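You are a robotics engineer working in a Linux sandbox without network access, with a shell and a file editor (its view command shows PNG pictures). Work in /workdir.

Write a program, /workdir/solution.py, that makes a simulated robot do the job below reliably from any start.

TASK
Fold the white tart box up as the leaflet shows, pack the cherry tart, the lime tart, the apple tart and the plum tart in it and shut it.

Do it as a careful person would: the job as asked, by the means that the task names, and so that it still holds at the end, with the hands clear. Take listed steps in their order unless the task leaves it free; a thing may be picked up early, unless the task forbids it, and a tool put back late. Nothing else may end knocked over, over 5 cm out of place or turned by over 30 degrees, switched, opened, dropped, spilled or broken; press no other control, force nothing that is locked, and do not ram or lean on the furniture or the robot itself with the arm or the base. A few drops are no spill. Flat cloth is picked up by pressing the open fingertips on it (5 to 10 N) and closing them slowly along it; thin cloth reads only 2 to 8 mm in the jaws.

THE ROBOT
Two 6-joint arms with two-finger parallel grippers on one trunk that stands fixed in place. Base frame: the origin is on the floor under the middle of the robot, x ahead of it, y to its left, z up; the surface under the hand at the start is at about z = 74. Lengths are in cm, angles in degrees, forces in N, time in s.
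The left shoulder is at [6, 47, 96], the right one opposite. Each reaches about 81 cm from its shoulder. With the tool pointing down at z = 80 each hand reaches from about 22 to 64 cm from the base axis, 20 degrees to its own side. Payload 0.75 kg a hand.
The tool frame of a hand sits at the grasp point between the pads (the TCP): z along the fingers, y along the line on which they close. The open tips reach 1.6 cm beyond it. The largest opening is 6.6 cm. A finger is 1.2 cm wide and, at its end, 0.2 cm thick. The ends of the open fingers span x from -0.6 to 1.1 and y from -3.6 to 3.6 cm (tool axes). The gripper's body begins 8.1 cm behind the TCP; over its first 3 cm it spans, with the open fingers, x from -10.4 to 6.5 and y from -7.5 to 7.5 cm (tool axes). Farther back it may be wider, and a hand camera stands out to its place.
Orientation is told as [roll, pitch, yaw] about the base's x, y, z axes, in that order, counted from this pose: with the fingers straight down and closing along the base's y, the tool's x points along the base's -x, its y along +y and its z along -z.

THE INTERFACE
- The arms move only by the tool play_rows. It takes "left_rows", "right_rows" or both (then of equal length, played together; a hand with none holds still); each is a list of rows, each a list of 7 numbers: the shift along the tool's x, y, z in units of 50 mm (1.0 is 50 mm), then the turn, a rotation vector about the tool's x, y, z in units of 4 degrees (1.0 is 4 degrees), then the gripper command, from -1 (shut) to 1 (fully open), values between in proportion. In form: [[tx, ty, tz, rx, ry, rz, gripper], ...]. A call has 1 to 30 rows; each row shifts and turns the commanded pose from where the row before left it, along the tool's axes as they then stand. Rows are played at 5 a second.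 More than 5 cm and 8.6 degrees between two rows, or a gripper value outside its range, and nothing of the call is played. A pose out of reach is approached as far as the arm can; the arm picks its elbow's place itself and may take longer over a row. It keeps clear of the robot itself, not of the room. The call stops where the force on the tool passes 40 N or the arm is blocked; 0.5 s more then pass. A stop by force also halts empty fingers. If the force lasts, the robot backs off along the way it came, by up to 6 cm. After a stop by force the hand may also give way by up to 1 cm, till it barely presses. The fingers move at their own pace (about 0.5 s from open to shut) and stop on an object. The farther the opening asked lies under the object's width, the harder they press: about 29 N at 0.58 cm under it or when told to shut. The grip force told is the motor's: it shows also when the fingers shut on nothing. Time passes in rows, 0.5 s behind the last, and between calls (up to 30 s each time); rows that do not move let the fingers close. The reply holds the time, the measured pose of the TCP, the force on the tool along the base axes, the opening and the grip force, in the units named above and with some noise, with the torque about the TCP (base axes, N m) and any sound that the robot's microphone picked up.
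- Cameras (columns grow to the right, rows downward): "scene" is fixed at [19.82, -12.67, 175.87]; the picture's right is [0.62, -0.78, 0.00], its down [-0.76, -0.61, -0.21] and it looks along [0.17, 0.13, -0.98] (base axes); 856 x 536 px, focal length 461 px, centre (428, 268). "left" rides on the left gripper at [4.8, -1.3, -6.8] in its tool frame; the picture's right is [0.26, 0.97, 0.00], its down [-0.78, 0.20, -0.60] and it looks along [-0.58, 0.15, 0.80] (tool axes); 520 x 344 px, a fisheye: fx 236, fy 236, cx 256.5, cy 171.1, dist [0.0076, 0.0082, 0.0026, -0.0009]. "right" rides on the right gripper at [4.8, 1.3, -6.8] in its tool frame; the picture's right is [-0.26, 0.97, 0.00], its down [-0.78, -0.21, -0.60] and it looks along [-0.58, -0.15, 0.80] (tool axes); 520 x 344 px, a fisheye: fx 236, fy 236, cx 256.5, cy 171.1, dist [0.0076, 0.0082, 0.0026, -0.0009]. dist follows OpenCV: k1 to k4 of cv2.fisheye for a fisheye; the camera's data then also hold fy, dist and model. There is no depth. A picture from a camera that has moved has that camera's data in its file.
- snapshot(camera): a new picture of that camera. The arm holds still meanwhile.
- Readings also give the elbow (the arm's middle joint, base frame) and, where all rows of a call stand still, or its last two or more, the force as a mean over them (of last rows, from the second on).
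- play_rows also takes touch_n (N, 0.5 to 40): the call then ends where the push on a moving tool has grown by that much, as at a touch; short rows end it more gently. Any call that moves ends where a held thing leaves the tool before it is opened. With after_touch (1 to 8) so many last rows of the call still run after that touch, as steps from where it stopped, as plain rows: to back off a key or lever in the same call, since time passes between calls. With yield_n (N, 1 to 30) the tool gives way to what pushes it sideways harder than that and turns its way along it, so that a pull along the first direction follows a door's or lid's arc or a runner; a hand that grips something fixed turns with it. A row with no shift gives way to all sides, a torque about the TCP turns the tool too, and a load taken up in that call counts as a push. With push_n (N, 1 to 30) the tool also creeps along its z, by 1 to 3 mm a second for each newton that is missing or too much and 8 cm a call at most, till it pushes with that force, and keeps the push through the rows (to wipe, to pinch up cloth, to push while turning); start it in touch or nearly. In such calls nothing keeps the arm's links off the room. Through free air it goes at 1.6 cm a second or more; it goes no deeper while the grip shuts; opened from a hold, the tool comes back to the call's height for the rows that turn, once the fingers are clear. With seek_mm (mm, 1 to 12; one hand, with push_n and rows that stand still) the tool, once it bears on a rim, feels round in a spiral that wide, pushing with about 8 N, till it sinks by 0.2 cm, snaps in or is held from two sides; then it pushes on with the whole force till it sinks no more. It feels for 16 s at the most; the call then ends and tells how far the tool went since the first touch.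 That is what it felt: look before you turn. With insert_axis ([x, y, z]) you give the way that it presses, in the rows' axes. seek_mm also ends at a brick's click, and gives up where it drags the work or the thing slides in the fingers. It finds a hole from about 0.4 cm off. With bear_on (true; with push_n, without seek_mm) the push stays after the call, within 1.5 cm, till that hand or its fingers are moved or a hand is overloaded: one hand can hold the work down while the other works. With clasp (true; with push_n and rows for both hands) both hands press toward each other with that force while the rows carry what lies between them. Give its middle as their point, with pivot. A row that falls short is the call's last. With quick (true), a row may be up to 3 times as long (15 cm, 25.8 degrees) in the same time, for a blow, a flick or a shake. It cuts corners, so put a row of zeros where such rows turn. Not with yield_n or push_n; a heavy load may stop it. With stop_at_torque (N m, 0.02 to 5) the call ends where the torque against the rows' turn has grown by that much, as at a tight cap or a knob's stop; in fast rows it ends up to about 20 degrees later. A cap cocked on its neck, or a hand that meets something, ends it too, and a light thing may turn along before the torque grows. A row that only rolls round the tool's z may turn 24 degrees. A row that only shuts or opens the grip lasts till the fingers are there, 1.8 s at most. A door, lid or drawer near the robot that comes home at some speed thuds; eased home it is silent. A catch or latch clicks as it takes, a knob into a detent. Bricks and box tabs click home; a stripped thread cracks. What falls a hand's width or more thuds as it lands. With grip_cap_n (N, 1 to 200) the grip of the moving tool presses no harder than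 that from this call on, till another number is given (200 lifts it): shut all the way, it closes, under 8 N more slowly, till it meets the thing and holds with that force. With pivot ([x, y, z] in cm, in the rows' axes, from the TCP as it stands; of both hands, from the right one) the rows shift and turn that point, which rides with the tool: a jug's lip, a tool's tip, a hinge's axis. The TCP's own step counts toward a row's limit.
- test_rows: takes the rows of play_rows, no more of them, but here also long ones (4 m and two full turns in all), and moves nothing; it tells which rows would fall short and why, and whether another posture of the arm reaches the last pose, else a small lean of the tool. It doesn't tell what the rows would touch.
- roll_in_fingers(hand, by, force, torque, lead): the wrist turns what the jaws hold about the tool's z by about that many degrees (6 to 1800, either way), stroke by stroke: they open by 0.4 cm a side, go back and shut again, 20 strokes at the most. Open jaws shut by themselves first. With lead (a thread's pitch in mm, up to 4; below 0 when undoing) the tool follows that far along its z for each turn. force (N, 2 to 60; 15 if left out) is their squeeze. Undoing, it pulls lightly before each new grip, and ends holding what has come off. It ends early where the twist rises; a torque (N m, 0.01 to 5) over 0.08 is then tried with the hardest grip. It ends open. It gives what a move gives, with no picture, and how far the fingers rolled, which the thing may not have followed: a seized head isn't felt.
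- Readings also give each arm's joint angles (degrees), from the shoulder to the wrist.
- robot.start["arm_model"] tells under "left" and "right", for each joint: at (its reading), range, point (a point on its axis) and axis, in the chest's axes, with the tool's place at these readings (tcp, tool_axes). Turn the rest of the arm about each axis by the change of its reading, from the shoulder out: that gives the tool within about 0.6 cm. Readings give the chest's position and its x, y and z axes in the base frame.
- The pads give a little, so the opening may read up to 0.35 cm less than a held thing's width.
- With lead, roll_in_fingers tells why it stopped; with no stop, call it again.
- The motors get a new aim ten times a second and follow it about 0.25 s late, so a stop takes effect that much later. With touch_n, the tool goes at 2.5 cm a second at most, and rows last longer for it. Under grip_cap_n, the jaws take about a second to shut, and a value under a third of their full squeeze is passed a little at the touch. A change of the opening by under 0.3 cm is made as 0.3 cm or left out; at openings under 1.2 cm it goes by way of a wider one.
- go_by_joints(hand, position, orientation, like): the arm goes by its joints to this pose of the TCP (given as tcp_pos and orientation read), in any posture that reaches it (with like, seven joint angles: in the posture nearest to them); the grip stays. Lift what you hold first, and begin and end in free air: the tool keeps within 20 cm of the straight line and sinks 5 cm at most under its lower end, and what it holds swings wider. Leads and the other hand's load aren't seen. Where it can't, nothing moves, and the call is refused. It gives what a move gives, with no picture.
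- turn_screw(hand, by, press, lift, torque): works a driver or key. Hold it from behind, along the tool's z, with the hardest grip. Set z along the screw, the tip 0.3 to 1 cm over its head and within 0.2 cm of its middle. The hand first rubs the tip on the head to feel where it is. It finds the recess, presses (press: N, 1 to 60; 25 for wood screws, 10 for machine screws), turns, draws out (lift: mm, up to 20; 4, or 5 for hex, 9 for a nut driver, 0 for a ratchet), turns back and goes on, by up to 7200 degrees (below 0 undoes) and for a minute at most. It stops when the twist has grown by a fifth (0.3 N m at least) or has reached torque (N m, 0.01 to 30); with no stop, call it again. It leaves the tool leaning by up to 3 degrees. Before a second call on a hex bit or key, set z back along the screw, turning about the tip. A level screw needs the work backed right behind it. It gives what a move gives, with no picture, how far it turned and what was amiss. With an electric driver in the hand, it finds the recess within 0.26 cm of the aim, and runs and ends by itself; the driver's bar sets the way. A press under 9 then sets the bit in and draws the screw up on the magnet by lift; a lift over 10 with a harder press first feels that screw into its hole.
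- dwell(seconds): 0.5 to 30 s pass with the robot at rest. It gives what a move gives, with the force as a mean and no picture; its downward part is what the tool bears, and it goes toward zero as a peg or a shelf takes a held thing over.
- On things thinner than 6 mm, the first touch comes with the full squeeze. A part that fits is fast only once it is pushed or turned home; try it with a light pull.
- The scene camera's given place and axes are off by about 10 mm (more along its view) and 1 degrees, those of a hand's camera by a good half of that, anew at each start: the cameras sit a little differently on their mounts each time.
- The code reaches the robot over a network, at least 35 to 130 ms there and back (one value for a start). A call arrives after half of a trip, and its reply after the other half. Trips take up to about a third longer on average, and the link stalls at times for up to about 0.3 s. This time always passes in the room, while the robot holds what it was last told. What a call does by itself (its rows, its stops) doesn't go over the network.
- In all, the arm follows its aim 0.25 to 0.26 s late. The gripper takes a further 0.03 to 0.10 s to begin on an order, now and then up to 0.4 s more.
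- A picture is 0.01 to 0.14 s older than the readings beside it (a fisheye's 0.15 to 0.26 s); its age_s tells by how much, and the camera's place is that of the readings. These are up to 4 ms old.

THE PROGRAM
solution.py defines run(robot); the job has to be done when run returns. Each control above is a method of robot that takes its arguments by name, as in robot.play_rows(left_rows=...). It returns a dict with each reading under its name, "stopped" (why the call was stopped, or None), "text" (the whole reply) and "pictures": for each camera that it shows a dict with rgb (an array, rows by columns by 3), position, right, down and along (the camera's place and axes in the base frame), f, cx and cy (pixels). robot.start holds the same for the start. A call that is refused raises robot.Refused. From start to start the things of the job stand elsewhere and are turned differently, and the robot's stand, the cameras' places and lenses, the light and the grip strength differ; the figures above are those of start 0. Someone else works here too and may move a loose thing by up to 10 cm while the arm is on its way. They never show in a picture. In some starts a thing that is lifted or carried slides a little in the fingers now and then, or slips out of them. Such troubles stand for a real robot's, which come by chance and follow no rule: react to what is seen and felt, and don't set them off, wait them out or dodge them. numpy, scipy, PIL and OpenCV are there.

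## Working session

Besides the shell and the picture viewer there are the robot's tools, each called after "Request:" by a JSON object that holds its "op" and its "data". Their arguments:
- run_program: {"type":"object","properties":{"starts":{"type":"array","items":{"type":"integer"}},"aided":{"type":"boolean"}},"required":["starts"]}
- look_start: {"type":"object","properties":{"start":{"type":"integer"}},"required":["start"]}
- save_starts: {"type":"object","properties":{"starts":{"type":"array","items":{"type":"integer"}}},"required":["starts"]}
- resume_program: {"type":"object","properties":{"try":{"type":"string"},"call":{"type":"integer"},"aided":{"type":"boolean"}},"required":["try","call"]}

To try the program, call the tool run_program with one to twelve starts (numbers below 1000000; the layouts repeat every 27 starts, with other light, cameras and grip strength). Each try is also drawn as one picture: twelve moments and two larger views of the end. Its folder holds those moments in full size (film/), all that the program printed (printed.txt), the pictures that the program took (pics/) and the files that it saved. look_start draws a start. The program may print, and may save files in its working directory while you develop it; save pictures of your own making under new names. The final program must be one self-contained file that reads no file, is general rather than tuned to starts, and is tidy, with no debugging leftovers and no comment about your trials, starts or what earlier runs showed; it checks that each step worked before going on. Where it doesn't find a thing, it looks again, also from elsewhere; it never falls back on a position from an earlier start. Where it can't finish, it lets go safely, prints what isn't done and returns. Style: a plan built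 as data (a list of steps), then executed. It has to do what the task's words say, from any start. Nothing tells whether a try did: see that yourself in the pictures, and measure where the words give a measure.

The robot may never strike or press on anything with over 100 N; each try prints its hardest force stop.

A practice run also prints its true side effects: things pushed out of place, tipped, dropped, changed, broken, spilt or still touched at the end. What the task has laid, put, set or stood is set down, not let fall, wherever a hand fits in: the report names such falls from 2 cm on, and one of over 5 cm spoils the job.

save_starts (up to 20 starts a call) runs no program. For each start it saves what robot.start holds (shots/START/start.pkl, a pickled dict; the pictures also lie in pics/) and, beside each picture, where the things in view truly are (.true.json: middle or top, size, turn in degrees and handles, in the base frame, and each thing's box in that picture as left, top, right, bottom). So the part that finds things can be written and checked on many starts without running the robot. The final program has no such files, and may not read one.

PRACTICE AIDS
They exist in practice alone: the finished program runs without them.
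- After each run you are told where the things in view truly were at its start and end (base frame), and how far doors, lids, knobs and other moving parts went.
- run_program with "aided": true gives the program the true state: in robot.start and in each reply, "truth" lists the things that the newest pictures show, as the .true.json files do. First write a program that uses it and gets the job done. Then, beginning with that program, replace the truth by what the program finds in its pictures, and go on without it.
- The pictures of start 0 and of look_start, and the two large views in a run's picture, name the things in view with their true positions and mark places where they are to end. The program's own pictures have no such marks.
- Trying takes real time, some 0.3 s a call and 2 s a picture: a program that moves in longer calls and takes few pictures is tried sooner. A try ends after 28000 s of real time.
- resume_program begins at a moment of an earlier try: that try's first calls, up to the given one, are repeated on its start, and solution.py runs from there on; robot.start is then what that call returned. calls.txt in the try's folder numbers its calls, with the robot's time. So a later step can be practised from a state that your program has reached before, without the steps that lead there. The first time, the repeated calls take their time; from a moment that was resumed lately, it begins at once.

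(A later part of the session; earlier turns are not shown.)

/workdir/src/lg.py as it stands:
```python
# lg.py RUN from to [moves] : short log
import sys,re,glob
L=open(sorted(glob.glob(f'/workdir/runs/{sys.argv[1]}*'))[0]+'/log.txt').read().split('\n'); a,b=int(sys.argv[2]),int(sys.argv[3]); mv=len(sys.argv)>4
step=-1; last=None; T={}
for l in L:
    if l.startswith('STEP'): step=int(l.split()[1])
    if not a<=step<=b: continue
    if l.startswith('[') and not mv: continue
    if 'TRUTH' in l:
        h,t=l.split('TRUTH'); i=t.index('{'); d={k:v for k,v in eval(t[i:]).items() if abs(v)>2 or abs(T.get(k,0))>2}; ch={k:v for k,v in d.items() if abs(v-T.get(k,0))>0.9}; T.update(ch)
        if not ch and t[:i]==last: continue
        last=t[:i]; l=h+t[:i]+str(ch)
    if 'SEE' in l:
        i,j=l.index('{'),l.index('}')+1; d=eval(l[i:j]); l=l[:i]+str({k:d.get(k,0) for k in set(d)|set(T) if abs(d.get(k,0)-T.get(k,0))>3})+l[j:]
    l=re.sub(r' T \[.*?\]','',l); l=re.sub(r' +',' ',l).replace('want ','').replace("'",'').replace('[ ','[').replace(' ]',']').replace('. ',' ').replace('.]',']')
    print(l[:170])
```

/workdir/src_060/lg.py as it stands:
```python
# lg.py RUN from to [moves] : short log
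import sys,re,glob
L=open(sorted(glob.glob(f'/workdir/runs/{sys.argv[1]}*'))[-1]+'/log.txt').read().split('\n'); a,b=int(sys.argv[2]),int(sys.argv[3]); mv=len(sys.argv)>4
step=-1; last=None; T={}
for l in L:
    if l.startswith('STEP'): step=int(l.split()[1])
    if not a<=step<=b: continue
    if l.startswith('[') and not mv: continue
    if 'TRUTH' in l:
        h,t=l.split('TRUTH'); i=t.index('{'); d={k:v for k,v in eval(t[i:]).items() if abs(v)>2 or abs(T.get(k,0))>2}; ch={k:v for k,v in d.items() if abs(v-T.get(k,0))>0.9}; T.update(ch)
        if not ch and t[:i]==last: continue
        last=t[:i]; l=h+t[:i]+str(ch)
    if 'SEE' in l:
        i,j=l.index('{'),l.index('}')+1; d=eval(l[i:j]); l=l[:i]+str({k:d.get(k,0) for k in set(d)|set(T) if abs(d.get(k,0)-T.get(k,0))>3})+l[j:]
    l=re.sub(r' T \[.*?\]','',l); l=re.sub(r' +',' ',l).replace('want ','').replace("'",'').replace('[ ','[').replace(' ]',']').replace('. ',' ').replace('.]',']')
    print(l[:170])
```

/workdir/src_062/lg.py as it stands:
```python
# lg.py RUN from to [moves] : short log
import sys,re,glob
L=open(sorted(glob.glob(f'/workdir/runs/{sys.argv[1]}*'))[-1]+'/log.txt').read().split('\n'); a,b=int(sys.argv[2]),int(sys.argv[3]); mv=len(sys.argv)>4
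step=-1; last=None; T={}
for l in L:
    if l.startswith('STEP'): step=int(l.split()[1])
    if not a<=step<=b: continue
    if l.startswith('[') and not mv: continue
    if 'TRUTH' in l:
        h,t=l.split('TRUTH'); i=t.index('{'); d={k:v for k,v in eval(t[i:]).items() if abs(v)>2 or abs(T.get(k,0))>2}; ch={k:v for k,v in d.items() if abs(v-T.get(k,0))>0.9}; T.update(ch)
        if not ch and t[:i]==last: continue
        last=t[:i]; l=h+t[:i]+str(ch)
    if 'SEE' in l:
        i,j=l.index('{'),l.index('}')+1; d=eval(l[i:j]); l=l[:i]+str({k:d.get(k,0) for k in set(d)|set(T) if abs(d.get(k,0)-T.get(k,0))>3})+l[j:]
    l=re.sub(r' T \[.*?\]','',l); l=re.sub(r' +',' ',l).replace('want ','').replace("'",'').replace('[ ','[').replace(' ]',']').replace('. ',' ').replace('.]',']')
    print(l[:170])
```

```bash
cd /workdir; cp -r src src_069; cd src; wc -l *.py; cat g_pack.py
```

```text
   240 a_geo.py
   244 b_arm.py
   238 c_see.py
    99 c_tart.py
   215 d_job.py
   219 e_ops.py
   120 f_roll.py
    45 fake.py
   256 g_pack.py
   172 h_lid.py
    16 lg.py
    23 sk.py
     9 sn.py
    21 st.py
    10 t10.py
    13 t11.py
    22 t12.py
    15 t13.py
    27 t14.py
    10 t15.py
    24 t16.py
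    14 t17.py
    12 t18.py
    29 t19.py
    15 t20.py
    11 t21.py
    14 t22.py
    23 t23.py
    25 t24.py
    29 t25.py
    13 t26.py
    20 t27.py
    22 t28.py
     7 t29.py
    23 t30.py
     8 t31.py
    12 t32.py
    10 t33.py
    12 t34.py
    18 t35.py
    11 t36.py
    18 t37.py
    22 t38.py
    19 t39.py
    19 t40.py
     8 t41.py
    22 t42.py
    21 t43.py
    24 t44.py
    21 t45.py
    28 t5.py
    19 t6.py
    18 t7.py
    24 t8.py
    20 t9.py
    61 util.py
    16 x1.py
     6 x10.py
     3 x11.py
    32 x12.py
     2 x13.py
     2 x2.py
     5 x3.py
    16 x4.py
    28 x5.py
     6 x6.py
     3 x7.py
    15 x8.py
    51 x9.py
    95 z_dev.py
  2990 total
from f_roll import *  # dev


# ---------------------------------------------------------------- the tarts

SLOTS = [(u, v) for u in (3.35, -3.35) for v in (3.1, -3.4)]
GRIP_AT = 0.6    # the fingertips' height over the table as they take a tart
GENTLE = 4.0    # N
HELD, LOOSE = 4.5, 5.8    # the openings that hold a tart and that let it go
KEEP_OFF = 5.0    # from a tart's middle to the blank
LOW, HIGH = 2.4, 6.8    # how far a tart is lifted to pass over another, and over a wall


def scout(job):
    """Look over the table for the tarts, for its near edge and for whatever else stands on it."""
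    votes = {name: 0 for name in TARTS if name not in job.packed}
    free = TABLETOP.under([job.box])
    bare = np.zeros_like(free)
    for count, (x, y, camera) in enumerate(((36, 27, -20), (48, 22, 25), (33, 16, -70), (46, 30, -45), (30, 22, 40))):
        job.travel(**{side: Pose([x, y * sign, TABLE + 19], facing(camera * sign), width=WIDE)
                      for side, sign in SIGN.items()})
        for view in map(job.view, ('scene', *SIGN)):
            looks = TABLETOP.looks(view, FILLING)
            for name in votes:
                votes[name] += ramp(TABLETOP.likeness(looks, name), 0.5, 0.9)
            if view.fisheye:
                bare |= TABLETOP.mean(TABLETOP.looks(view, 0)['table'], 0, 0.8) > 0.6
        missing = [name for name in votes if votes[name].max() < 1.5]
        if count >= 2 and not missing:
            break
    else:
        raise Failed(f'the {missing[0]} tart is not to be seen')
    for name in votes:
        job.tarts[name] = TABLETOP.best(cv2.GaussianBlur(votes[name], (0, 0), 2))
        free |= TABLETOP.off(job.tarts[name]) < TART_RADIUS + 1.5
    free = TABLETOP.mean(free | bare, 0, 1.5) > 0.5
    job.elbow_room = TABLETOP.distance_to(~free)
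    if job.edge is None:
        ahead = np.abs(TABLETOP.places[0, :, 1]) < 30
        job.edge = np.percentile(TABLETOP.places[bare[:, ahead].argmax(axis=0), 0, 0], 30)
        log('   EDGE', job.edge)  # log
    log('   TARTS', job.tarts, {name: round(float(v.max()), 1) for name, v in votes.items()})  # log
    cv2.imwrite(f'room{job.robot.n}.png', np.uint8(np.clip(job.elbow_room * 30, 0, 255))[::-1, ::-1])  # log


class Grasp:
    """A hand round a tart, with its fingers leaning the way that its camera looks."""

    def __init__(self, side, look, lean):
        self.side, self.look, self.lean, self.R = side, look, lean, facing(look, look, lean)

    def at(self, place, lift=0.0, width=WIDE, back=0.0, rows=1):
        rim = TART_HEIGHT - 0.5
        tip = 0.35, 0, TIP_Z - (rim - GRIP_AT) / cos(self.lean) + TIP_HALF * sin(self.lean)
        return Pose(np.r_[place, TABLE + rim + lift] - back * self.R[:, 2], self.R, tip, width, rows=rows)

    def merit(self, job, name, place):
        """How well the hand fits round the tart at this place: below zero it does not."""
        pose = self.at(place)
        least = min(0.9, *(ease(self.side, pose.p + lift * Z, pose.R) - 0.5 for lift in (0, HIGH)))
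        if least < -1:
            return least
        middles, radii = map(np.concatenate, zip(*(hand_spheres(pose.p, pose.R, width) for width in (HELD, LOOSE))))
        least = min(least, (job.box.distance(middles, standing(job.box)) - radii).min() + 0.5,
                    (job.box.distance(middles, ('back ear+', 'back ear-')) - radii).min() - 0.4 if standing(job.box) else 1)
        for other in other_tarts(job, name):
            apart = np.maximum(np.linalg.norm(middles[:, :2] - other, axis=1) - TART_RADIUS, middles[:, 2] - TABLE - TART_HEIGHT)
            least = min(least, (apart - radii).min() + 0.1)
        low = ramp(middles[:, 2] - radii - TABLE, 13, 3) * radii
        crowded = (np.maximum(radii + 1 - TABLETOP.at(job.elbow_room, middles), 0) * low).sum()
        twist = np.abs(joints_for(self.side, pose.p, pose.R)) @ [0, 0, 0, 2, 0, 1]
        return least - max(least, 0) * np.tanh(crowded / 56 + twist / 600)


def other_tarts(job, name):
    return ([place for other, place in job.tarts.items() if other != name]
            + [job.box.point(*slot)[:2] for slot in job.packed.values()])


def best_grasp(job, name, side, lean, place):
    """The merit of the best grasp at this place, and that grasp."""
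    toward = place - SHOULDER[side][:2]
    ahead = job.box.yaw + 15 * round((np.degrees(np.arctan2(toward[1], toward[0])) - job.box.yaw) / 15)
    grasps = [Grasp(side, ahead + turn, lean) for turn in range(-90, 91, 15)]
    return max(((grasp.merit(job, name, place), grasp) for grasp in grasps), key=lambda option: option[0])


class Move:
    """The best way for one hand to take a tart and to set it down at one of that hand's goals."""

    def __init__(self, job, name, goals):
        self.name, self.start, highest = name, job.tarts[name], -np.inf
        for side in SIGN:
            for lean in range(0, 41, 5):
                taking, grasp = best_grasp(job, name, side, lean, self.start)
                for goal in goals[side] if taking > highest else ():
                    setting, ending = best_grasp(job, name, side, lean, goal)
                    rank = (min(taking, setting) + (taking + setting) / 4 - lean / 80
                            - np.linalg.norm(goal - SHOULDER[side][:2]) / 25 + 2)
                    if rank > highest:
                        highest, self.merit = rank, setting if taking > 0 else taking
                        self.grasp, self.ending, self.goal = grasp, ending, goal


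def in_box(job, place):
    return np.abs(job.box.local(np.r_[place, TABLE])[:2]).max() < 6


def spot(job, side, name, near, least=0.7):
    """Where this hand's camera shows a tart that should be at about this place; None if it shows none."""
    view = job.view(side)
    return locate_on_card(view, near) if in_box(job, near) else locate_tart(view, name, near, least)


def approach(job, name, choose, *arguments):
    """Bring a hand over a tart, and see that it is still there. choose: gives the move from what is known."""
    for _ in range(6):
        move = choose(job, name, *arguments)
        side = move.grasp.side
        job.park(OTHER[side])
        job.travel(**{side: move.grasp.at(move.start, back=7)})
        seen = spot(job, side, name, move.start)
        log('   TART', name, side, 'lean', move.grasp.lean, 'looks', round(move.grasp.look), round(move.ending.look), 'merit', round(move.merit, 2), move.start, seen, '->', move.goal)  # log
        if seen is None:
            scout(job)
            continue
        job.tarts[name] = seen
        if np.linalg.norm(seen - move.start) < 1.2:
            move.start = seen
            return move
    raise Failed(f'the {name} tart is not where it was seen')


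def holds_tart(arm):
    return 3.8 < arm.opening < 5.7


def take(job, move):
    """Close the hand lightly on a tart."""
    grasp, side = move.grasp, move.grasp.side
    job.arms.settle(side, grasp.at(move.start, back=2.2), step=2)
    seen = spot(job, side, move.name, move.start, least=0.45)
    if seen is None or np.linalg.norm(seen - move.start) > 0.7:
        raise Stopped(f'the {move.name} tart is not under the hand')
    job.arms.go({side: [grasp.at(move.start)]}, step=0.8, rest=1)
    job.arms.go({side: [grasp.at(move.start, width=0, rows=8)]}, grip_cap_n=GENTLE)
    if not holds_tart(job.arms[side]):
        raise Stopped(f'the {move.name} tart is not in the jaws')


def bring(job, move):
    """Carry the tart over its goal, as low as can be. A goal in the box follows the box as it is then seen."""
    grasp, start, ending, goal, side = move.grasp, move.start, move.ending, move.goal, move.grasp.side
    line = np.linspace(start, goal, 25)
    walled = job.box.distance(np.c_[line, np.full(25, TABLE + 3)], standing(job.box)) < 7
    rise = line[max(walled.argmax() - 1, 0)] if walled.any() else goal
    top, turned = HIGH if walled.any() else LOW, grasp if walled[0] else ending
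    job.arms.go({side: [grasp.at(start, LOW, 0, rows=3), turned.at(rise, LOW, 0), turned.at(rise, top, 0),
                        ending.at(goal, top, 0)]}, step=2, turn=6, rest=2, folding=False)
    if in_box(job, goal):
        slot = job.box.local(np.r_[goal, TABLE])
        job.look([job.view(hand) for hand in SIGN])
        move.goal = job.box.point(*slot)[:2]
        merit, move.ending = best_grasp(job, move.name, side, grasp.lean, move.goal)
        log('   ENDING', round(merit, 2), round(move.ending.look), move.goal)  # log
        if merit < -0.1:
            raise Stopped('the box has been moved out of reach')
        job.arms.go({side: [move.ending.at(move.goal, top, 0)]}, step=2, turn=6, folding=False)


def set_down(job, move):
    """Lower the tart till it stands, and draw the fingers off it."""
    ending, goal, side = move.ending, move.goal, move.ending.side
    lift = CARD * (int(in_box(job, goal)) - int(in_box(job, move.start)))
    job.arms.settle(side, ending.at(goal, LOW, 0), step=1.2, folding=False)
    job.arms.go({side: [ending.at(goal, lift - 0.1, 0)]}, step=0.6, rest=1, folding=False)
    job.arms.go({side: [ending.at(goal, lift, LOOSE, rows=4)]})
    job.arms.go({side: [ending.at(goal, 0, LOOSE, 2.2), ending.at(goal, 3, LOOSE, 4), ending.at(goal, 3, WIDE, 6)]},
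                step=1.5, rest=2, grip_cap_n=200)


def carry(job, move):
    """Move a tart and see that it is at its goal; where the way is barred, put it back."""
    name, arm = move.name, job.arms[move.grasp.side]
    take(job, move)
    try:
        try:
            bring(job, move)
        except Stopped:
            if not holds_tart(arm):
                raise
            move.ending, move.goal = move.grasp, move.start
            job.arms.go({arm.side: [raised(Pose(*arm.want, (0, 0, 0), 0), TABLE + HIGH + 2), move.ending.at(move.goal, HIGH, 0)]},
                        step=2, turn=6, folding=False)
        set_down(job, move)
    finally:
        p, R = arm.true_pose()
        job.tarts[name] = move.goal if arm.width > 0 else p[:2]
    seen = spot(job, arm.side, name, move.goal)
    log('   SET', name, move.goal, seen)  # log
    if seen is None:
        scout(job)
    else:
        job.tarts[name] = seen
    if np.linalg.norm(job.tarts[name] - move.goal) > 1.5:
        raise Stopped(f'the {name} tart is not where it was set down')


def lane(job):
    """How far each place on the table is from the box, on its way from bench to bench."""
    stops = [job.box] if standing(job.box) else [job.box, job.bench(3.5, whole=True), job.bench(4.2)]
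    stops = [start.toward(end, share) for start, end in zip(stops, stops[1:] + [job.bench()])
             for share in np.linspace(0, 1.07, 9)]
    return TABLETOP.distance_to(TABLETOP.under(stops))


def aside(job, name):
    """The move of a tart to a free place out of the box's way and in easy reach."""
    reach = TABLETOP.off(SHOULDER['left' if job.tarts[name][1] > 0 else 'right'])
    room = np.min([job.elbow_room - 4, lane(job) - KEEP_OFF, (61 - reach) / 2, (reach - 30) / 2,
                   41 - np.abs(TABLETOP.places[..., 1])]
                  + [TABLETOP.off(place) - 8 for place in other_tarts(job, name)], axis=0)
    goal = TABLETOP.best(np.minimum(room, 1.2) - TABLETOP.off(job.tarts[name]) / 40)
    log('   ASIDE', name, goal, round(float(TABLETOP.at(room.astype(np.float32), goal)[0]), 1))  # log
    return Move(job, name, dict.fromkeys(SIGN, [goal]))


def into_box(job, name, least):
    """The move of a tart to a free corner of the box; for one that is too far off for that, to a nearer place."""
    free = {}
    for slot in np.array(SLOTS):
        away = [slot - taken for taken in job.packed.values()]
        if all(np.linalg.norm(way) > 3 for way in away):
            clear = slot + sum(unit(way) * max(6.3 - np.linalg.norm(way), 0) for way in away)
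            free[tuple(slot)] = job.box.point(*clear)[:2]
    move = Move(job, name, {job.hand(end): [goal for (_, v), goal in free.items() if v * end > 0] or list(free.values())
                            for end in (1, -1)})
    return move if move.merit > least else aside(job, name)


def make_room(job):
    """Set aside the tarts that the blank or the fingers round it would meet."""
    for name in TARTS:
        if TABLETOP.at(lane(job), job.tarts[name])[0] < KEEP_OFF - 0.3:
            carry(job, approach(job, name, aside))


def pack(job, name):
    """Put a tart in the box."""
    for least in (0.22, 0.15, 0.05, 0):
        drag_box(job, job.bench(), slack=2)
        carry(job, approach(job, name, into_box, least))
        if in_box(job, job.tarts[name]):
            job.packed[name] = job.box.local(np.r_[job.tarts.pop(name), TABLE])[:2]
            return
    raise Failed(f'no way was found to set the {name} tart in the box')
```

```bash
cd /workdir/src; python3 lg.py 069_start25 13 13 1 | head -80; ls ../; cat x3.py
```

```text
STEP 13 after call 406 t=606 pack [plum]
[407] t=609 l [-13.77 29.28 21.6] off [-0.08 -0.32 0.08] r [-0.2 -0.6 -0.3] F [1 -2 -1] w 6.59 gf 0.1
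[408] t=612 r [23.23 -40.05 9.24] off [0.39 -0.6 0.13] r [-0.3 -0.2 -0.1] F [-10 -3 1] w 6.59 gf 0.0
 [409] right ([40.7, 2.5, 74.1], 1.0, 0) {rim: 78.4, front ear-: 89.9}
 TART plum right lean 5 looks 0 90 merit 0.31 [63.89 -38.57] [63.92 -38.52] -> [43.9 -1.79]
[410] t=614 r [23.42 -40 3.49] off [0.77 -0.59 1.36] r [-0.4 -0.8 -0.6] F [-11 -1 11] w 6.59 gf 0.0
[411] t=615 r [23.42 -40 3.49] off [0.92 -0.19 1.41] r [-0.6 -2.7 0] F [9 0 12] w 6.59 gf 0.1
[412] t=616 r [23.42 -40 3.49] off [0.62 0.03 1.44] r [-0.7 -3.3 0.7] F [11 -1 11] w 6.59 gf 0.2
[414] t=618 r [23.61 -40 1.3] off [1.13 0.07 3.61] r [-0.5 -4.2 -0.7] F [-22 -3 31] w 6.59 gf 0.1
[415] t=624 r [23.61 -40 1.3] off [1.31 0.04 3.6] r [-0.7 -4.6 -0.7] F [-12 -2 32] w 0.0 gf 8.2
 RETRY the plum tart is not in the jaws
[416] t=626 l [-13.77 29.28 25.6] off [0.01 -0.13 -0.05] r [-0.2 -0.6 -0.4] F [-0 -1 -2] w 6.59 gf 0.1
[418] t=631 r [23.53 -40 13] off [-0.66 0.8 -1.39] r [-0.1 0.5 0.8] F [0 2 -4] w 1.22 gf 0.0
[420] t=633 l [-13.77 29.28 21.6] off [0.01 0.03 0.12] r [0.1 -0.1 -0.1] F [1 -1 2] w 6.59 gf 0.1
[421] t=634 r [23.27 -40 9.24] off [0.2 -0.03 0.31] r [-0.1 -0.4 -0.2] F [-10 -1 1] w 6.59 gf 0.0
 TART plum right lean 5 looks 0 90 merit 0.31 [63.92 -38.52] [63.85 -38.5] -> [43.9 -1.79]
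[423] t=636 r [23.35 -39.98 3.49] off [0.24 -0.04 1.37] r [-0 -0.8 -0.5] F [-13 -2 13] w 6.59 gf 0.0
[424] t=637 r [23.35 -39.98 3.49] off [0.49 -0.13 1.3] r [-0.4 -1.7 -0.6] F [-7 1 21] w 6.59 gf 0.1
[425] t=638 r [23.35 -39.98 3.49] off [0.55 -0.06 1.43] r [-0.2 -2.9 -0.1] F [7 0 12] w 6.59 gf 0.1
[427] t=639 r [23.54 -39.98 1.3] off [0.71 -0.14 3.54] r [-0.6 -4 -0.9] F [-22 -3 32] w 6.59 gf 0.1
 !! [stopped in row 1 (right hand): the force on the tool passed its limit at 40 N (the readings are from after the stop); the commanded pose is now the measured one]
[428] t=642 r [23.54 -39.98 1.3] off [0.85 -0.16 3.65] r [-0.8 -4.1 -1.1] F [4 0 5] w 3.68 gf 0.1
 RETRY stopped in row 1 (right hand): the force on the tool passed its limit at 40 N (the readings are from after the stop); the commanded pose is now the measured one
[429] t=644 l [-13.82 29.39 25.6] off [-0.02 0.06 0.04] r [0.1 -0 -0] F [-1 -1 -3] w 6.59 gf 0.0
[431] t=648 r [23.96 -40.07 13] off [-0.08 0.16 -0.51] r [0.2 0.4 0.4] F [1 1 -3] w 4.86 gf 0.1
[433] t=650 l [-13.77 29.28 21.6] off [-0.06 0.12 -0.04] r [0 0 -0.1] F [-0 -1 3] w 6.59 gf 0.1
[434] t=652 r [23.2 -39.98 9.24] off [0.24 0.01 0.28] r [0 -0.4 -0.2] F [-3 1 2] w 6.56 gf 0.0
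 TART plum right lean 5 looks 0 90 merit 0.31 [63.85 -38.5] [63.88 -38.52] -> [43.9 -1.79]
[436] t=653 r [23.37 -40 3.49] off [0.34 0.06 1.4] r [0.1 -1 -0.1] F [-14 -0 12] w 6.56 gf 0.1
[437] t=654 r [23.37 -40 3.49] off [0.55 -0.01 1.36] r [-0.3 -2 -0] F [-8 1 21] w 6.56 gf 0.0
[438] t=655 r [23.37 -40 3.49] off [0.54 0.02 1.46] r [-0.1 -3.1 0.6] F [7 2 12] w 6.56 gf 0.0
[440] t=657 r [23.57 -40 1.3] off [0.75 -0.01 3.64] r [-0 -4.4 -0.4] F [-20 -1 32] w 6.56 gf 0.0
[441] t=663 r [23.57 -40 1.3] off [0.94 0.01 3.64] r [-0.2 -4.7 -0.5] F [-10 0 33] w 0.0 gf 11.1
 RETRY the plum tart is not in the jaws
[442] t=665 l [-13.77 29.28 25.6] off [0.04 0.15 0.19] r [-0 -0.4 -0.1] F [0 1 -3] w 6.59 gf 0.1
[444] t=670 r [23.48 -40 13] off [-1.08 0.07 -1.36] r [0.1 0.3 0.2] F [2 0 -4] w 1.22 gf 0.0
[446] t=672 l [-13.77 29.28 21.6] off [0.14 -0.01 -0.15] r [-0 -0.1 -0] F [1 -0 1] w 6.59 gf 0.1
[447] t=673 r [23.22 -40 9.24] off [0.09 0.17 0.23] r [0 -0.2 0.2] F [-9 -3 0] w 6.59 gf 0.0
 TART plum right lean 5 looks 0 90 merit 0.31 [63.88 -38.52] [63.88 -38.5] -> [43.9 -1.79]
[449] t=675 r [23.37 -39.97 3.49] off [0.33 0.11 1.36] r [-0.1 -1 0] F [-9 -1 11] w 6.59 gf 0.1
[450] t=676 r [23.37 -39.97 3.49] off [0.52 0.12 1.36] r [-0 -2 -0.1] F [-1 3 19] w 6.59 gf 0.1
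[451] t=677 r [23.37 -39.97 3.49] off [0.52 0.12 1.5] r [-0 -3 0.8] F [11 4 10] w 6.59 gf 0.1
[453] t=678 r [23.57 -39.97 1.3] off [0.64 0.08 3.65] r [-0.1 -4.3 0.4] F [-20 -0 30] w 6.59 gf 0.1
[454] t=685 r [23.57 -39.97 1.3] off [0.82 0.03 3.62] r [-0.3 -4.4 -0] F [-15 1 31] w 0.0 gf 25.9
 RETRY the plum tart is not in the jaws
[455] t=687 l [-13.77 29.28 25.6] off [0.03 0.1 0.23] r [-0.1 -0.3 -0.1] F [0 0 -3] w 6.59 gf 0.1
[457] t=691 r [23.48 -39.97 13] off [-0.9 -0.21 -1.37] r [-0 0.2 0.3] F [0 1 -3] w 1.22 gf 0.0
FAILED the plum tart is not in the jaws

dev
pics
runs
shots
solution.py
src
src_060
src_062
src_069
start0
PLAN = [(find_box,), (scout,), (make_room,), (crease_panel, 'side-', 80, 147, 1, 6, 3.5), (crease_panel, 'inner', 22, 90, 1, 0, 3), (crease_panel, 'side+', 80, 147, 1, 6.3, 5.2),
        (fold_ears, 1), (fold_ears, -1), (roll_front,), (review,), *((pack, name) for name in TARTS), (review,),
        (crease_panel, 'flap', 45, 100, -1, 0, 2), (crease_panel, 'wing+', 86, 160, -1, -21, 2), (crease_panel, 'wing-', 86, 160, -1, -21, 2), (review,), (shut_lid,), (wait,)]
RESUME = None
def run(robot): dev_run(robot, PLAN, resume=RESUME)
```

```bash
cd /workdir/src; cat a_geo.py b_arm.py
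```

```text
import re
from contextlib import suppress
from functools import cached_property

import cv2
import numpy as np
from scipy.linalg import block_diag
from scipy.spatial.transform import Rotation

TABLE = 74.0
CARD, WALL = 0.3, 5.35
X, Y, Z = np.eye(3)
TOOL_DOWN = np.diag([-1.0, 1.0, -1.0])


# ---------------------------------------------------------------- geometry

def unit(v):
    return np.asarray(v, float) / np.linalg.norm(v)


def sin(deg):
    return np.sin(np.radians(deg))


def cos(deg):
    return np.cos(np.radians(deg))


def expm(v):
    return Rotation.from_rotvec(v).as_matrix()


def logm(R):
    return Rotation.from_matrix(R).as_rotvec()


def rot(axis, deg):
    x, y, z = unit(axis)
    K = np.array([[0, -z, y], [z, 0, -x], [-y, x, 0]])
    return np.eye(3) + sin(deg) * K + (1 - cos(deg)) * K @ K


def heading(deg):
    return np.array([cos(deg), sin(deg), 0.0])


def tool(along, closing):
    """Axes of a tool whose fingers point `along` and close as nearly as can be along `closing`."""
    z = unit(along)
    y = unit(closing - z * np.dot(closing, z))
    return np.c_[np.cross(y, z), y, z]


class Camera:
    """A picture with the place and the lens it was taken with."""

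    def __init__(self, picture):
        self.rgb = picture['rgb']
        self.at = np.array(picture['position'], float)
        axes = np.c_[picture['right'], picture['down'], picture['along']]
        self.R = Rotation.from_matrix(axes).as_matrix()
        self.f = np.array([picture['f'], picture.get('fy') or picture['f']], float)
        self.centre = np.array([picture['cx'], picture['cy']], float)
        self.fisheye = picture.get('model') == 'fisheye'
        self.dist = picture.get('dist')

    def stretch(self, angle):
        return 1 + sum(k * angle ** (2 * i + 2) for i, k in enumerate(self.dist))

    def project(self, points):
        q = (np.asarray(points, float) - self.at) @ self.R
        if not self.fisheye:
            return self.centre + self.f * q[..., :2] / np.maximum(q[..., 2:], 1e-3)
        r = np.linalg.norm(q[..., :2], axis=-1, keepdims=True) + 1e-9
        angle = np.arctan2(r, q[..., 2:])
        return self.centre + self.f * q[..., :2] / r * angle * self.stretch(angle)

    def rays(self, pixels):
        q = (np.asarray(pixels, float) - self.centre) / self.f
        r = np.linalg.norm(q, axis=-1, keepdims=True) + 1e-9
        angle = r if self.fisheye else np.arctan(r)
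        for _ in range(4 if self.fisheye else 0):
            angle = r / self.stretch(angle)
        return np.concatenate([q / r * np.sin(angle), np.cos(angle)], -1) @ self.R.T

    def on_level(self, pixels, z):
        d = self.rays(pixels)
        return self.at + d * (z - self.at[2]) / np.minimum(d[..., 2:], -1e-3)


def sample(image, pixels):
    """The image at these (rows, columns, 2) pixel places; zero outside it."""
    pixels = np.asarray(pixels, np.float32)
    return cv2.remap(image, pixels[..., 0], pixels[..., 1], cv2.INTER_LINEAR)


# ---------------------------------------------------------------- the box

def both_sides(half):
    return half + [(-u, v) for u, v in half[::-1]]


def blank_panels():
    """name: (parent, point on the crease, way from the crease to the free edge, convex outline).

    Places are (u, v) on the flat blank, from the middle of the floor; v runs toward the front wall.
    """
    panels = {
        'floor': (None, None, None, both_sides([(8.15, -8.15), (8.15, 8.15)])),
        'front': ('floor', (0, 8.15), (0, 1), both_sides([(8.15, 8.15), (8.15, 13.3)])),
        'rim': ('front', (0, 13.3), (0, 1), both_sides([(7.9, 13.3), (7.9, 13.9)])),
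        'inner': ('rim', (0, 13.9), (0, 1), both_sides([(7.9, 13.9), (7.6, 18.88)])),
        'back': ('floor', (0, -8.15), (0, -1), both_sides([(8.15, -13.25), (8.15, -8.15)])),
        'lid': ('back', (0, -13.25), (0, -1), both_sides([(7.65, -28.5), (7.65, -13.25)])),
        'flap': ('lid', (0, -28.5), (0, -1), both_sides([(6.05, -32.7), (7.3, -28.5)])),
    }
    side = [(8.15, -7.8), (13.3, -7.8), (13.3, 7.8), (8.15, 7.8)]
    ear = [(8.45, 7.8), (13.13, 7.8), (13.13, 11.7), (12.15, 13.72), (8.45, 13.72)]
    wing = [(7.65, -13.6), (9.3, -14.6), (10.75, -16.2), (12.08, -18.7), (12.08, -26.1), (7.65, -27.9)]
    tab = [(2.86, 18.8), (6.1, 18.8), (6.1, 19.2), (2.86, 19.2)]
    for s, sign in (('+', 1), ('-', -1)):
        panels['side' + s] = ('floor', (8.15 * sign, 0), (sign, 0), [(u * sign, v) for u, v in side])
        panels['wing' + s] = ('lid', (7.65 * sign, -21), (sign, 0), [(u * sign, v) for u, v in wing])
        panels['tab' + s] = ('inner', (4.5 * sign, 18.8), (0, 1), [(u * sign, v) for u, v in tab])
        for end, way in (('front', 1), ('back', -1)):
            outline = [(u * sign, v * way) for u, v in ear]
            panels[f'{end} ear{s}'] = ('side' + s, (10.8 * sign, 7.8 * way), (0, way), outline)
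    return panels


PANELS = blank_panels()
CREASES = list(PANELS)[1:]


def carried_by(name):
    """The creases between the floor and this panel."""
    return [] if name == 'floor' else carried_by(PANELS[name][0]) + [name]


class Slab:
    """A panel of the flat blank: the planes that bound it, and points round its outline."""

    def __init__(self, name):
        outline = np.c_[PANELS[name][3], np.zeros(len(PANELS[name][3]))]
        creases = [PANELS[other][1:3] for other in CREASES if name in (other, PANELS[other][0])]
        normals, limits, white, points, outward, cut = [Z, -Z], [CARD, 0.0], [True, True], [], [], []
        for a, b in zip(outline, np.roll(outline, -1, axis=0)):
            normal = unit(np.cross(b - a, Z))
            normal *= np.sign(normal @ (a - outline.mean(axis=0)))
            normals.append(normal)
            limits.append(normal @ a)
            white.append(any(abs(((a + b)[:2] / 2 - at) @ way) < 0.01 for at, way in creases))
            count = max(int(np.linalg.norm(b - a) / 0.5), 1)
            points += [a + (b - a) * (i + 0.5) / count for i in range(count)]
            outward += [normal] * count
            cut += [not white[-1]] * count
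        self.normals, self.limits, self.white = np.array(normals), np.array(limits), np.array(white)
        self.points, self.outward, self.cut = np.array(points), np.array(outward), np.array(cut)


SLABS = {name: Slab(name) for name in PANELS}


class Box:
    """Where the box lies, and how far each crease is folded (degrees).

    The blank is the same on both sides, so u is always counted away from the robot.
    """

    def __init__(self, x, y, yaw, fold=None):
        self.x, self.y, self.yaw = x, y, yaw
        self.fold = {name: 0.0 for name in CREASES} | (fold or {})

    def but(self, fold):
        return Box(self.x, self.y, self.yaw, self.fold | fold)

    def toward(self, goal, share):
        """The box on its way to where another lies."""
        return Box(self.x + share * (goal.x - self.x), self.y + share * (goal.y - self.y),
                   self.yaw + share * (goal.yaw - self.yaw), self.fold)

    def near(self, goal, slack):
        return np.hypot(self.x - goal.x, self.y - goal.y) < slack and abs(self.yaw - goal.yaw) < 3 * slack

    @property
    def flip(self):
        """1 where the front wall is toward the robot's left, -1 where it is toward its right."""
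        return 1 if cos(self.yaw) > 0 else -1

    @property
    def R(self):
        return rot(Z, self.yaw) * [self.flip, 1, 1]

    def bearing(self, angle):
        """The heading in the room of a way that is turned by this angle from u toward v."""
        return self.yaw + (angle if self.flip > 0 else 180 - angle)

    def point(self, u, v, z=0.0):
        return np.array([self.x, self.y, TABLE]) + self.R @ [u, v, z]

    def local(self, point):
        """(u, v, z) of a point in the room."""
        return (point - self.point(0, 0)) @ self.R

    @cached_property
    def frames(self):
        """For each panel, the turn and the shift that take it from the flat blank into the room."""
        frames = {'floor': (self.R, self.point(0, 0))}
        for name in CREASES:
            parent, crease, way, _ = PANELS[name]
            R, t = frames[parent]
            pivot = np.array([*crease, CARD / 2])
            turn = rot(np.cross([*way, 0], Z), self.fold[name])
            frames[name] = (R @ turn, t + R @ (pivot - turn @ pivot))
        return frames

    def trace(self, origin, rays, names=PANELS):
        """How far each ray runs before it meets a panel, and whether it meets white there or a cut edge."""
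        frames = self.frames
        depth, white = np.full(len(rays), np.inf), np.zeros(len(rays), bool)
        for name in names:
            (R, t), slab = frames[name], SLABS[name]
            closing = (slab.normals @ R.T) @ rays.T + 1e-12
            reach = (slab.limits - slab.normals @ R.T @ (origin - t))[:, None] / closing
            entries = np.where(closing < 0, reach, 0)
            enter = entries.max(axis=0)
            hit = (enter < np.where(closing > 0, reach, np.inf).min(axis=0)) & (enter < depth)
            depth[hit], white[hit] = enter[hit], slab.white[entries[:, hit].argmax(axis=0)]
        return depth, white

    def distance(self, points, names=PANELS):
        """How far each point is from these panels, or a little less."""
        return np.min([((points - t) @ R @ SLABS[name].normals.T - SLABS[name].limits).max(axis=1)
                       for name, (R, t) in self.frames.items() if name in names] + [np.full(len(points), 99.0)], axis=0)


def standing(box):
    """The panels that stand up from the table."""
    return [name for name in CREASES if sum(box.fold[crease] for crease in carried_by(name)) > 20]
from a_geo import *  # dev


# ---------------------------------------------------------------- the arms

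UPPER_ARM, FOREARM, HAND = 30.59, 30.0, 19.97
WIDE = 6.6
GIVE = 0.01 / np.array([1.2, 4.3, 3.2, 0.45, 1.2, 0.3])    # degrees per N cm
STICTION = np.array([0.22, 0.58, 0.46, 0.11, 0.1, 0.32])    # degrees
SAG = np.array([0, 0.0233, 0.022, 0.16, 0.13, 0])    # degrees per cm that the hand's weight hangs out
SHOULDER = {'left': np.array([6.0, 47.0, 96.0]), 'right': np.array([6.0, -47.0, 96.0])}
OTHER = {'left': 'right', 'right': 'left'}


def joints_for(side, p, R):
    """Waist, upper arm and forearm (both from upright), forearm roll, wrist pitch and wrist roll, in degrees."""
    wrist = p - HAND * R[:, 2] - SHOULDER[side]
    d = min(np.linalg.norm(wrist), UPPER_ARM + FOREARM - 0.01)
    waist = np.degrees(np.arctan2(wrist[1], wrist[0]))
    upper = np.degrees(np.arctan2(np.hypot(*wrist[:2]), wrist[2])
                       - np.arccos((UPPER_ARM ** 2 + d * d - FOREARM ** 2) / (2 * UPPER_ARM * d)))
    elbow = 180 - np.degrees(np.arccos((UPPER_ARM ** 2 + FOREARM ** 2 - d * d) / (2 * UPPER_ARM * FOREARM)))
    M = (rot(Z, waist) @ rot(Y, upper + elbow)).T @ R
    hand = np.degrees([np.arctan2(M[1, 2], M[0, 2]), np.arccos(np.clip(M[2, 2], -1, 1)), np.arctan2(M[2, 1], -M[2, 0])])
    return np.r_[waist, upper, elbow, hand]


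def chain(side, q):
    """The tool's place and axes at these joint angles, and how it moves with each joint (cm, radians)."""
    p, R, axes = SHOULDER[side], np.eye(3), []
    for angle, axis, length in zip(q, (Z, Y, Y, Z, Y, Z), (0, UPPER_ARM, FOREARM, 0, 0, HAND)):
        axes.append((R @ axis, p))
        R = R @ rot(axis, angle)
        p = p + length * R[:, 2]
    return p, R, np.array([np.r_[np.cross(axis, p - at), axis] for axis, at in axes]).T


def sag(side, q):
    """How far the hand's weight turns each joint from what it is told."""
    _, R, levers = chain(side, q)
    return SAG * (np.r_[-Z, np.cross(17 * R[:, 2], Z)] @ levers)


def finger_balls():
    """Balls that fill a finger, a flat wedge: x, how far out from the pad, z and radius."""
    balls = []
    for z in (1.3, 0.4, -0.7, -1.9, -3.1, -4.5, -6.4):
        low, high, half = max(0.49 * z - 0.75, -3), min(1.65 - 0.35 * z, 3.2), 0.3 - 0.12 * z
        balls += [(x, half, z, half + 0.12) for x in np.linspace(low + half, high - half, 3)]
    return np.array(balls)


FINGER = finger_balls()
BODY = np.array([[0, y, -9.5, 1.9] for y in range(-6, 7, 2)] + [[0, 0, z, 3.6] for z in (-12, -15, -18, -21)]
                + [[-8, 0, -9.8, 2.8], [-5, 0, -11.5, 2.0], [4.8, 0, -8, 2.2], [4.5, 0, -10, 2.2]])


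def hand_spheres(p, R, width):
    """Balls that fill the hand: middles and radii."""
    finger = FINGER + [0, width / 2, 0, 0]
    balls = np.vstack([finger, finger * [1, -1, 1, 1], BODY])
    return p + balls[:, :3] @ R.T, balls[:, 3]


def hand_gap(one, two):
    (P, r), (Q, s) = hand_spheres(*one), hand_spheres(*two)
    return (np.linalg.norm(P[:, None] - Q, axis=2) - r[:, None] - s).min()


def ease(side, p, R):
    """How far this pose lies inside the arm's limits, in about centimetres; below zero it is not to be used."""
    q = joints_for(side, p, R)
    reach = np.linalg.norm(p - HAND * R[:, 2] - SHOULDER[side])
    middles, radii = hand_spheres(p, R, WIDE)
    off_body = (np.maximum(middles[:, 0] - 17.5, middles[:, 2] - 84) - radii).min()
    return min(59.6 - reach, (80 - q[1]) / 3, (123 - q[4]) / 3, (q[4] - 12) / 3, (170 - abs(q[5])) / 3,
               (168 - abs(q[3])) / 3, off_body)


class Failed(Exception):
    """A step did not do what it should."""


class Stopped(Failed):
    """A move was stopped before its end."""


class Pose:
    """A point `tip` of the tool (tool axes) is to be at `point`, pushing on the room with `push` (N)."""

    def __init__(self, point, R, tip=(0, 0, 1.6), width=None, push=(0, 0, 0), rows=1, swing=False):
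        self.R, self.tip, self.push = R, np.array(tip, float), np.array(push, float)
        self.p = np.array(point, float) - R @ self.tip
        self.width, self.rows, self.swing = width, rows, swing


class Arm:
    """One arm: turns poses in the room into rows, allowing for its soft joints and for what its readings miss."""

    def __init__(self, side, reply):
        self.side = side
        self.width = WIDE
        self.slack = np.zeros(6)
        self.errors = np.zeros(15)    # joint zeros, shoulder's shift, camera's shift and turn on its mount
        self.spread = np.diag(np.r_[1.0, 0.6, 0.6, 3.5, 1.5, 0.6, [0.45] * 3, [0.6] * 3, [0.6] * 3] ** 2)
        self.gains = np.ones(3, np.float32)    # of its camera's red, green and blue
        self.read(reply)
        self.restart()

    def read(self, reply):
        self.p = np.array(reply[self.side + '_tcp_pos'], float)
        self.R = Rotation.from_euler('xyz', reply[self.side + '_orientation'], degrees=True).as_matrix() @ TOOL_DOWN
        self.opening = reply[self.side + '_width']
        self.force = np.array(reply[self.side + '_wrist_force'], float)
        self.torque = np.array(reply[self.side + '_torque'], float)
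        self.joints = reply[self.side + '_joint angles']

    def true_pose(self, p=None, R=None, errors=None):
        """Where the tool really is when it is read to be at this pose (the present one if none is given)."""
        errors = self.errors if errors is None else errors
        q = joints_for(self.side, *((self.p, self.R) if p is None else (p, R)))
        p, R, _ = chain(self.side, q + errors[:6])
        return p + errors[6:9], R

    def miss(self, pose):
        """The way from where the tool's tip is to where this pose has it."""
        p, R = self.true_pose()
        return pose.p - p + (pose.R - R) @ pose.tip

    def camera_pose(self, camera, p, R, errors):
        """Where a camera that was read at `camera`, with the tool at (p, R), really was."""
        at, axes = self.true_pose(p, R, errors)
        return (at + axes @ (R.T @ (camera[0] - p) + errors[9:12]),
                axes @ expm(np.radians(errors[12:])) @ R.T @ camera[1])

    def halt(self):
        """After a stop the robot holds the arm where it is, by a command that can only be guessed."""
        q = joints_for(self.side, self.p, self.R)
        self.aim, self.adrift = chain(self.side, q - sag(self.side, q))[:2], True

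    def restart(self):
        """Go on from where the arm is read to be."""
        self.halt()
        self.want = self.told = self.true_pose()
        self.push, self.trim = np.zeros(3), np.zeros(3)

    def route(self, poses, step, turn):
        """One (place, axes, opening, tip, push) for each row on the way through these poses."""
        (p0, R0), push0, width, way = self.want, self.push, self.width, []
        for pose in poses:
            width = width if pose.width is None else pose.width
            a, b = p0 + R0 @ pose.tip, pose.p + pose.R @ pose.tip
            if pose.swing:
                q0, q1 = joints_for(self.side, p0, R0), joints_for(self.side, pose.p, pose.R)
                marks = [chain(self.side, q0 + (q1 - q0) * t)[:2] for t in np.linspace(0, 1, 7)]
                marks = [(p + R @ pose.tip, R) for p, R in marks]
                for (point, _), z in zip(marks, np.linspace(a[2], b[2], 7)):
                    point[2] = max(point[2], z)
                marks[0], marks[-1] = (a, R0), (b, pose.R)
            else:
                marks = [(a, R0), (b, pose.R)]
            legs = [(a, b - a, Ra, logm(Ra.T @ Rb)) for (a, Ra), (b, Rb) in zip(marks, marks[1:])]
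            needs = np.cumsum([0] + [max(np.linalg.norm(d) / step, np.degrees(np.linalg.norm(r)) / turn, 1e-6)
                                     for _, d, _, r in legs])
            count = max(pose.rows, int(np.ceil(needs[-1])))
            for share in np.arange(1, count + 1) / count:
                at = np.interp(share * needs[-1], needs, np.arange(len(needs)))
                k = min(int(at), len(legs) - 1)
                start, shift, R, turned = legs[k]
                R = R @ expm(turned * (at - k))
                way.append((start + shift * (at - k) - R @ pose.tip, R, width, pose.tip,
                            push0 + (pose.push - push0) * share))
            p0, R0, push0 = pose.p, pose.R, pose.push
        return way

    def row(self, p, R, width, tip, push):
        """The row that takes the tool to this pose."""
        q, before = (joints_for(self.side, at - self.errors[6:9], axes) for at, axes in ((p + self.trim, R), self.told))
        self.slack = np.clip(self.slack + (q - before) / 0.12, -1, 1)
        self.want, self.told, self.push, self.width = (p, R), (p + self.trim, R), push, width
        give = GIVE * (np.r_[push, np.cross(R @ tip, push)] @ chain(self.side, q)[2])
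        p, R, _ = chain(self.side, q - self.errors[:6] + give - sag(self.side, q) + STICTION * self.slack)
        at, axes = self.aim
        shift, turn = axes.T @ (p - at), np.degrees(logm(axes.T @ R))
        over = max(1, np.linalg.norm(shift) / 4.95, np.linalg.norm(turn) / 8.5)
        shift, turn = shift / over, turn / over
        self.aim = at + axes @ shift, axes @ expm(np.radians(turn))
        return [float(v) for v in (*shift / 5, *turn / 4, np.clip(2 * width / WIDE - 1, -1, 1))]


class Arms:
    """Both arms of the robot."""

    def __init__(self, robot):
        self.robot = robot
        self.arm = {side: Arm(side, robot.start) for side in SHOULDER}
        self.clicks = 0

    def __getitem__(self, side):
        return self.arm[side]

    def go(self, poses, step=3.5, turn=7.0, rest=0, folding=True, **options):
        """Move the hands named in `poses` through their poses together."""
        ways = {side: self[side].route(way, step, turn) for side, way in poses.items()}
        first, count = 0, max(len(way) for way in ways.values()) + rest
        while first < count:
            span = range(first, min(first + 30, count))
            rows = {side + '_rows': [self[side].row(*way[min(i, len(way) - 1)]) for i in span]
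                    for side, way in ways.items()}
            reply = self.robot.play_rows(**rows, **options)
            for arm in self.arm.values():
                arm.read(reply)
            self.clicks += sum(line.count('click') for line in reply['text'].splitlines() if line.startswith('heard'))
            stopped = reply['stopped'] or ('a pose is out of reach' if 'out of reach' in reply['text'] else '')
            if folding and 'left the tool' in stopped:    # card that gives way in the jaws feels like a lost load
                first += int(re.search(r'row (\d+)', stopped)[1])
                for side in ways:
                    self[side].halt()
            elif stopped:
                for arm in self.arm.values():
                    arm.restart()
                raise Stopped(stopped)
            else:
                first = span.stop

    def settle(self, side, pose, within=0.15, **options):
        """Go to a pose, and trim the hand's commands from here on by what the readings show it to miss."""
        arm = self[side]
        for _ in range(3):
            self.go({side: [pose]}, rest=1, **options)
            miss = arm.miss(pose)
            if np.linalg.norm(miss) < within:
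                return
            arm.trim = np.clip(arm.trim + 0.7 * miss, -1, 1)

    def anchor(self, side):
        """Tell an arm in free air its pose outright, so that the rows after it start from a known command."""
        arm = self[side]
        p, R = arm.aim
        orientation = Rotation.from_matrix(R @ TOOL_DOWN).as_euler('xyz', degrees=True)
        with suppress(self.robot.Refused):
            arm.read(self.robot.go_by_joints(hand=side, position=p.tolist(), orientation=orientation.tolist(),
                                             like=arm.joints))
            arm.adrift = False
```

```bash
cd /workdir/src; cat sn.py; ls ../runs/069_start25 ../runs/069_start25/film; grep -n "ASIDE\|SET\|TART" ../runs/069_start25/printed.txt | cut -c1-220; python3 sn.py 069_start25 2 520 409 413; 
```

```text
# sn.py RUN cols width n n n ... : montage of the snapshots with these call numbers
import sys
from util import *
runs=sys.argv[1].split(','); ims=[]; lab=[]
for run in runs:
    S={n:(c,r) for n,c,r in snaps(run)}
    for n in map(int,sys.argv[4:]):
        if n in S: c,r=S[n]; ims.append(r['pictures'][c]['rgb']); lab.append(f'{run[-2:]}:{n} {c}')
montage(ims,int(sys.argv[2]),int(sys.argv[3]),labels=lab)
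../runs/069_start25:
calls.txt
film
film.png
log.txt
pics
printed.txt
room26.png
snaps.pkl
solution.py
state0.pkl
state1.pkl
state10.pkl
state11.pkl
state12.pkl
state13.pkl
state2.pkl
state3.pkl
state4.pkl
state5.pkl
state6.pkl
state7.pkl
state8.pkl
state9.pkl

../runs/069_start25/film:
00_0s.png
01_27s.png
02_50s.png
03_88s.png
04_115s.png
05_167s.png
06_214s.png
07_301s.png
08_376s.png
09_520s.png
10_612s.png
11_692s.png
(1040, 344)
```

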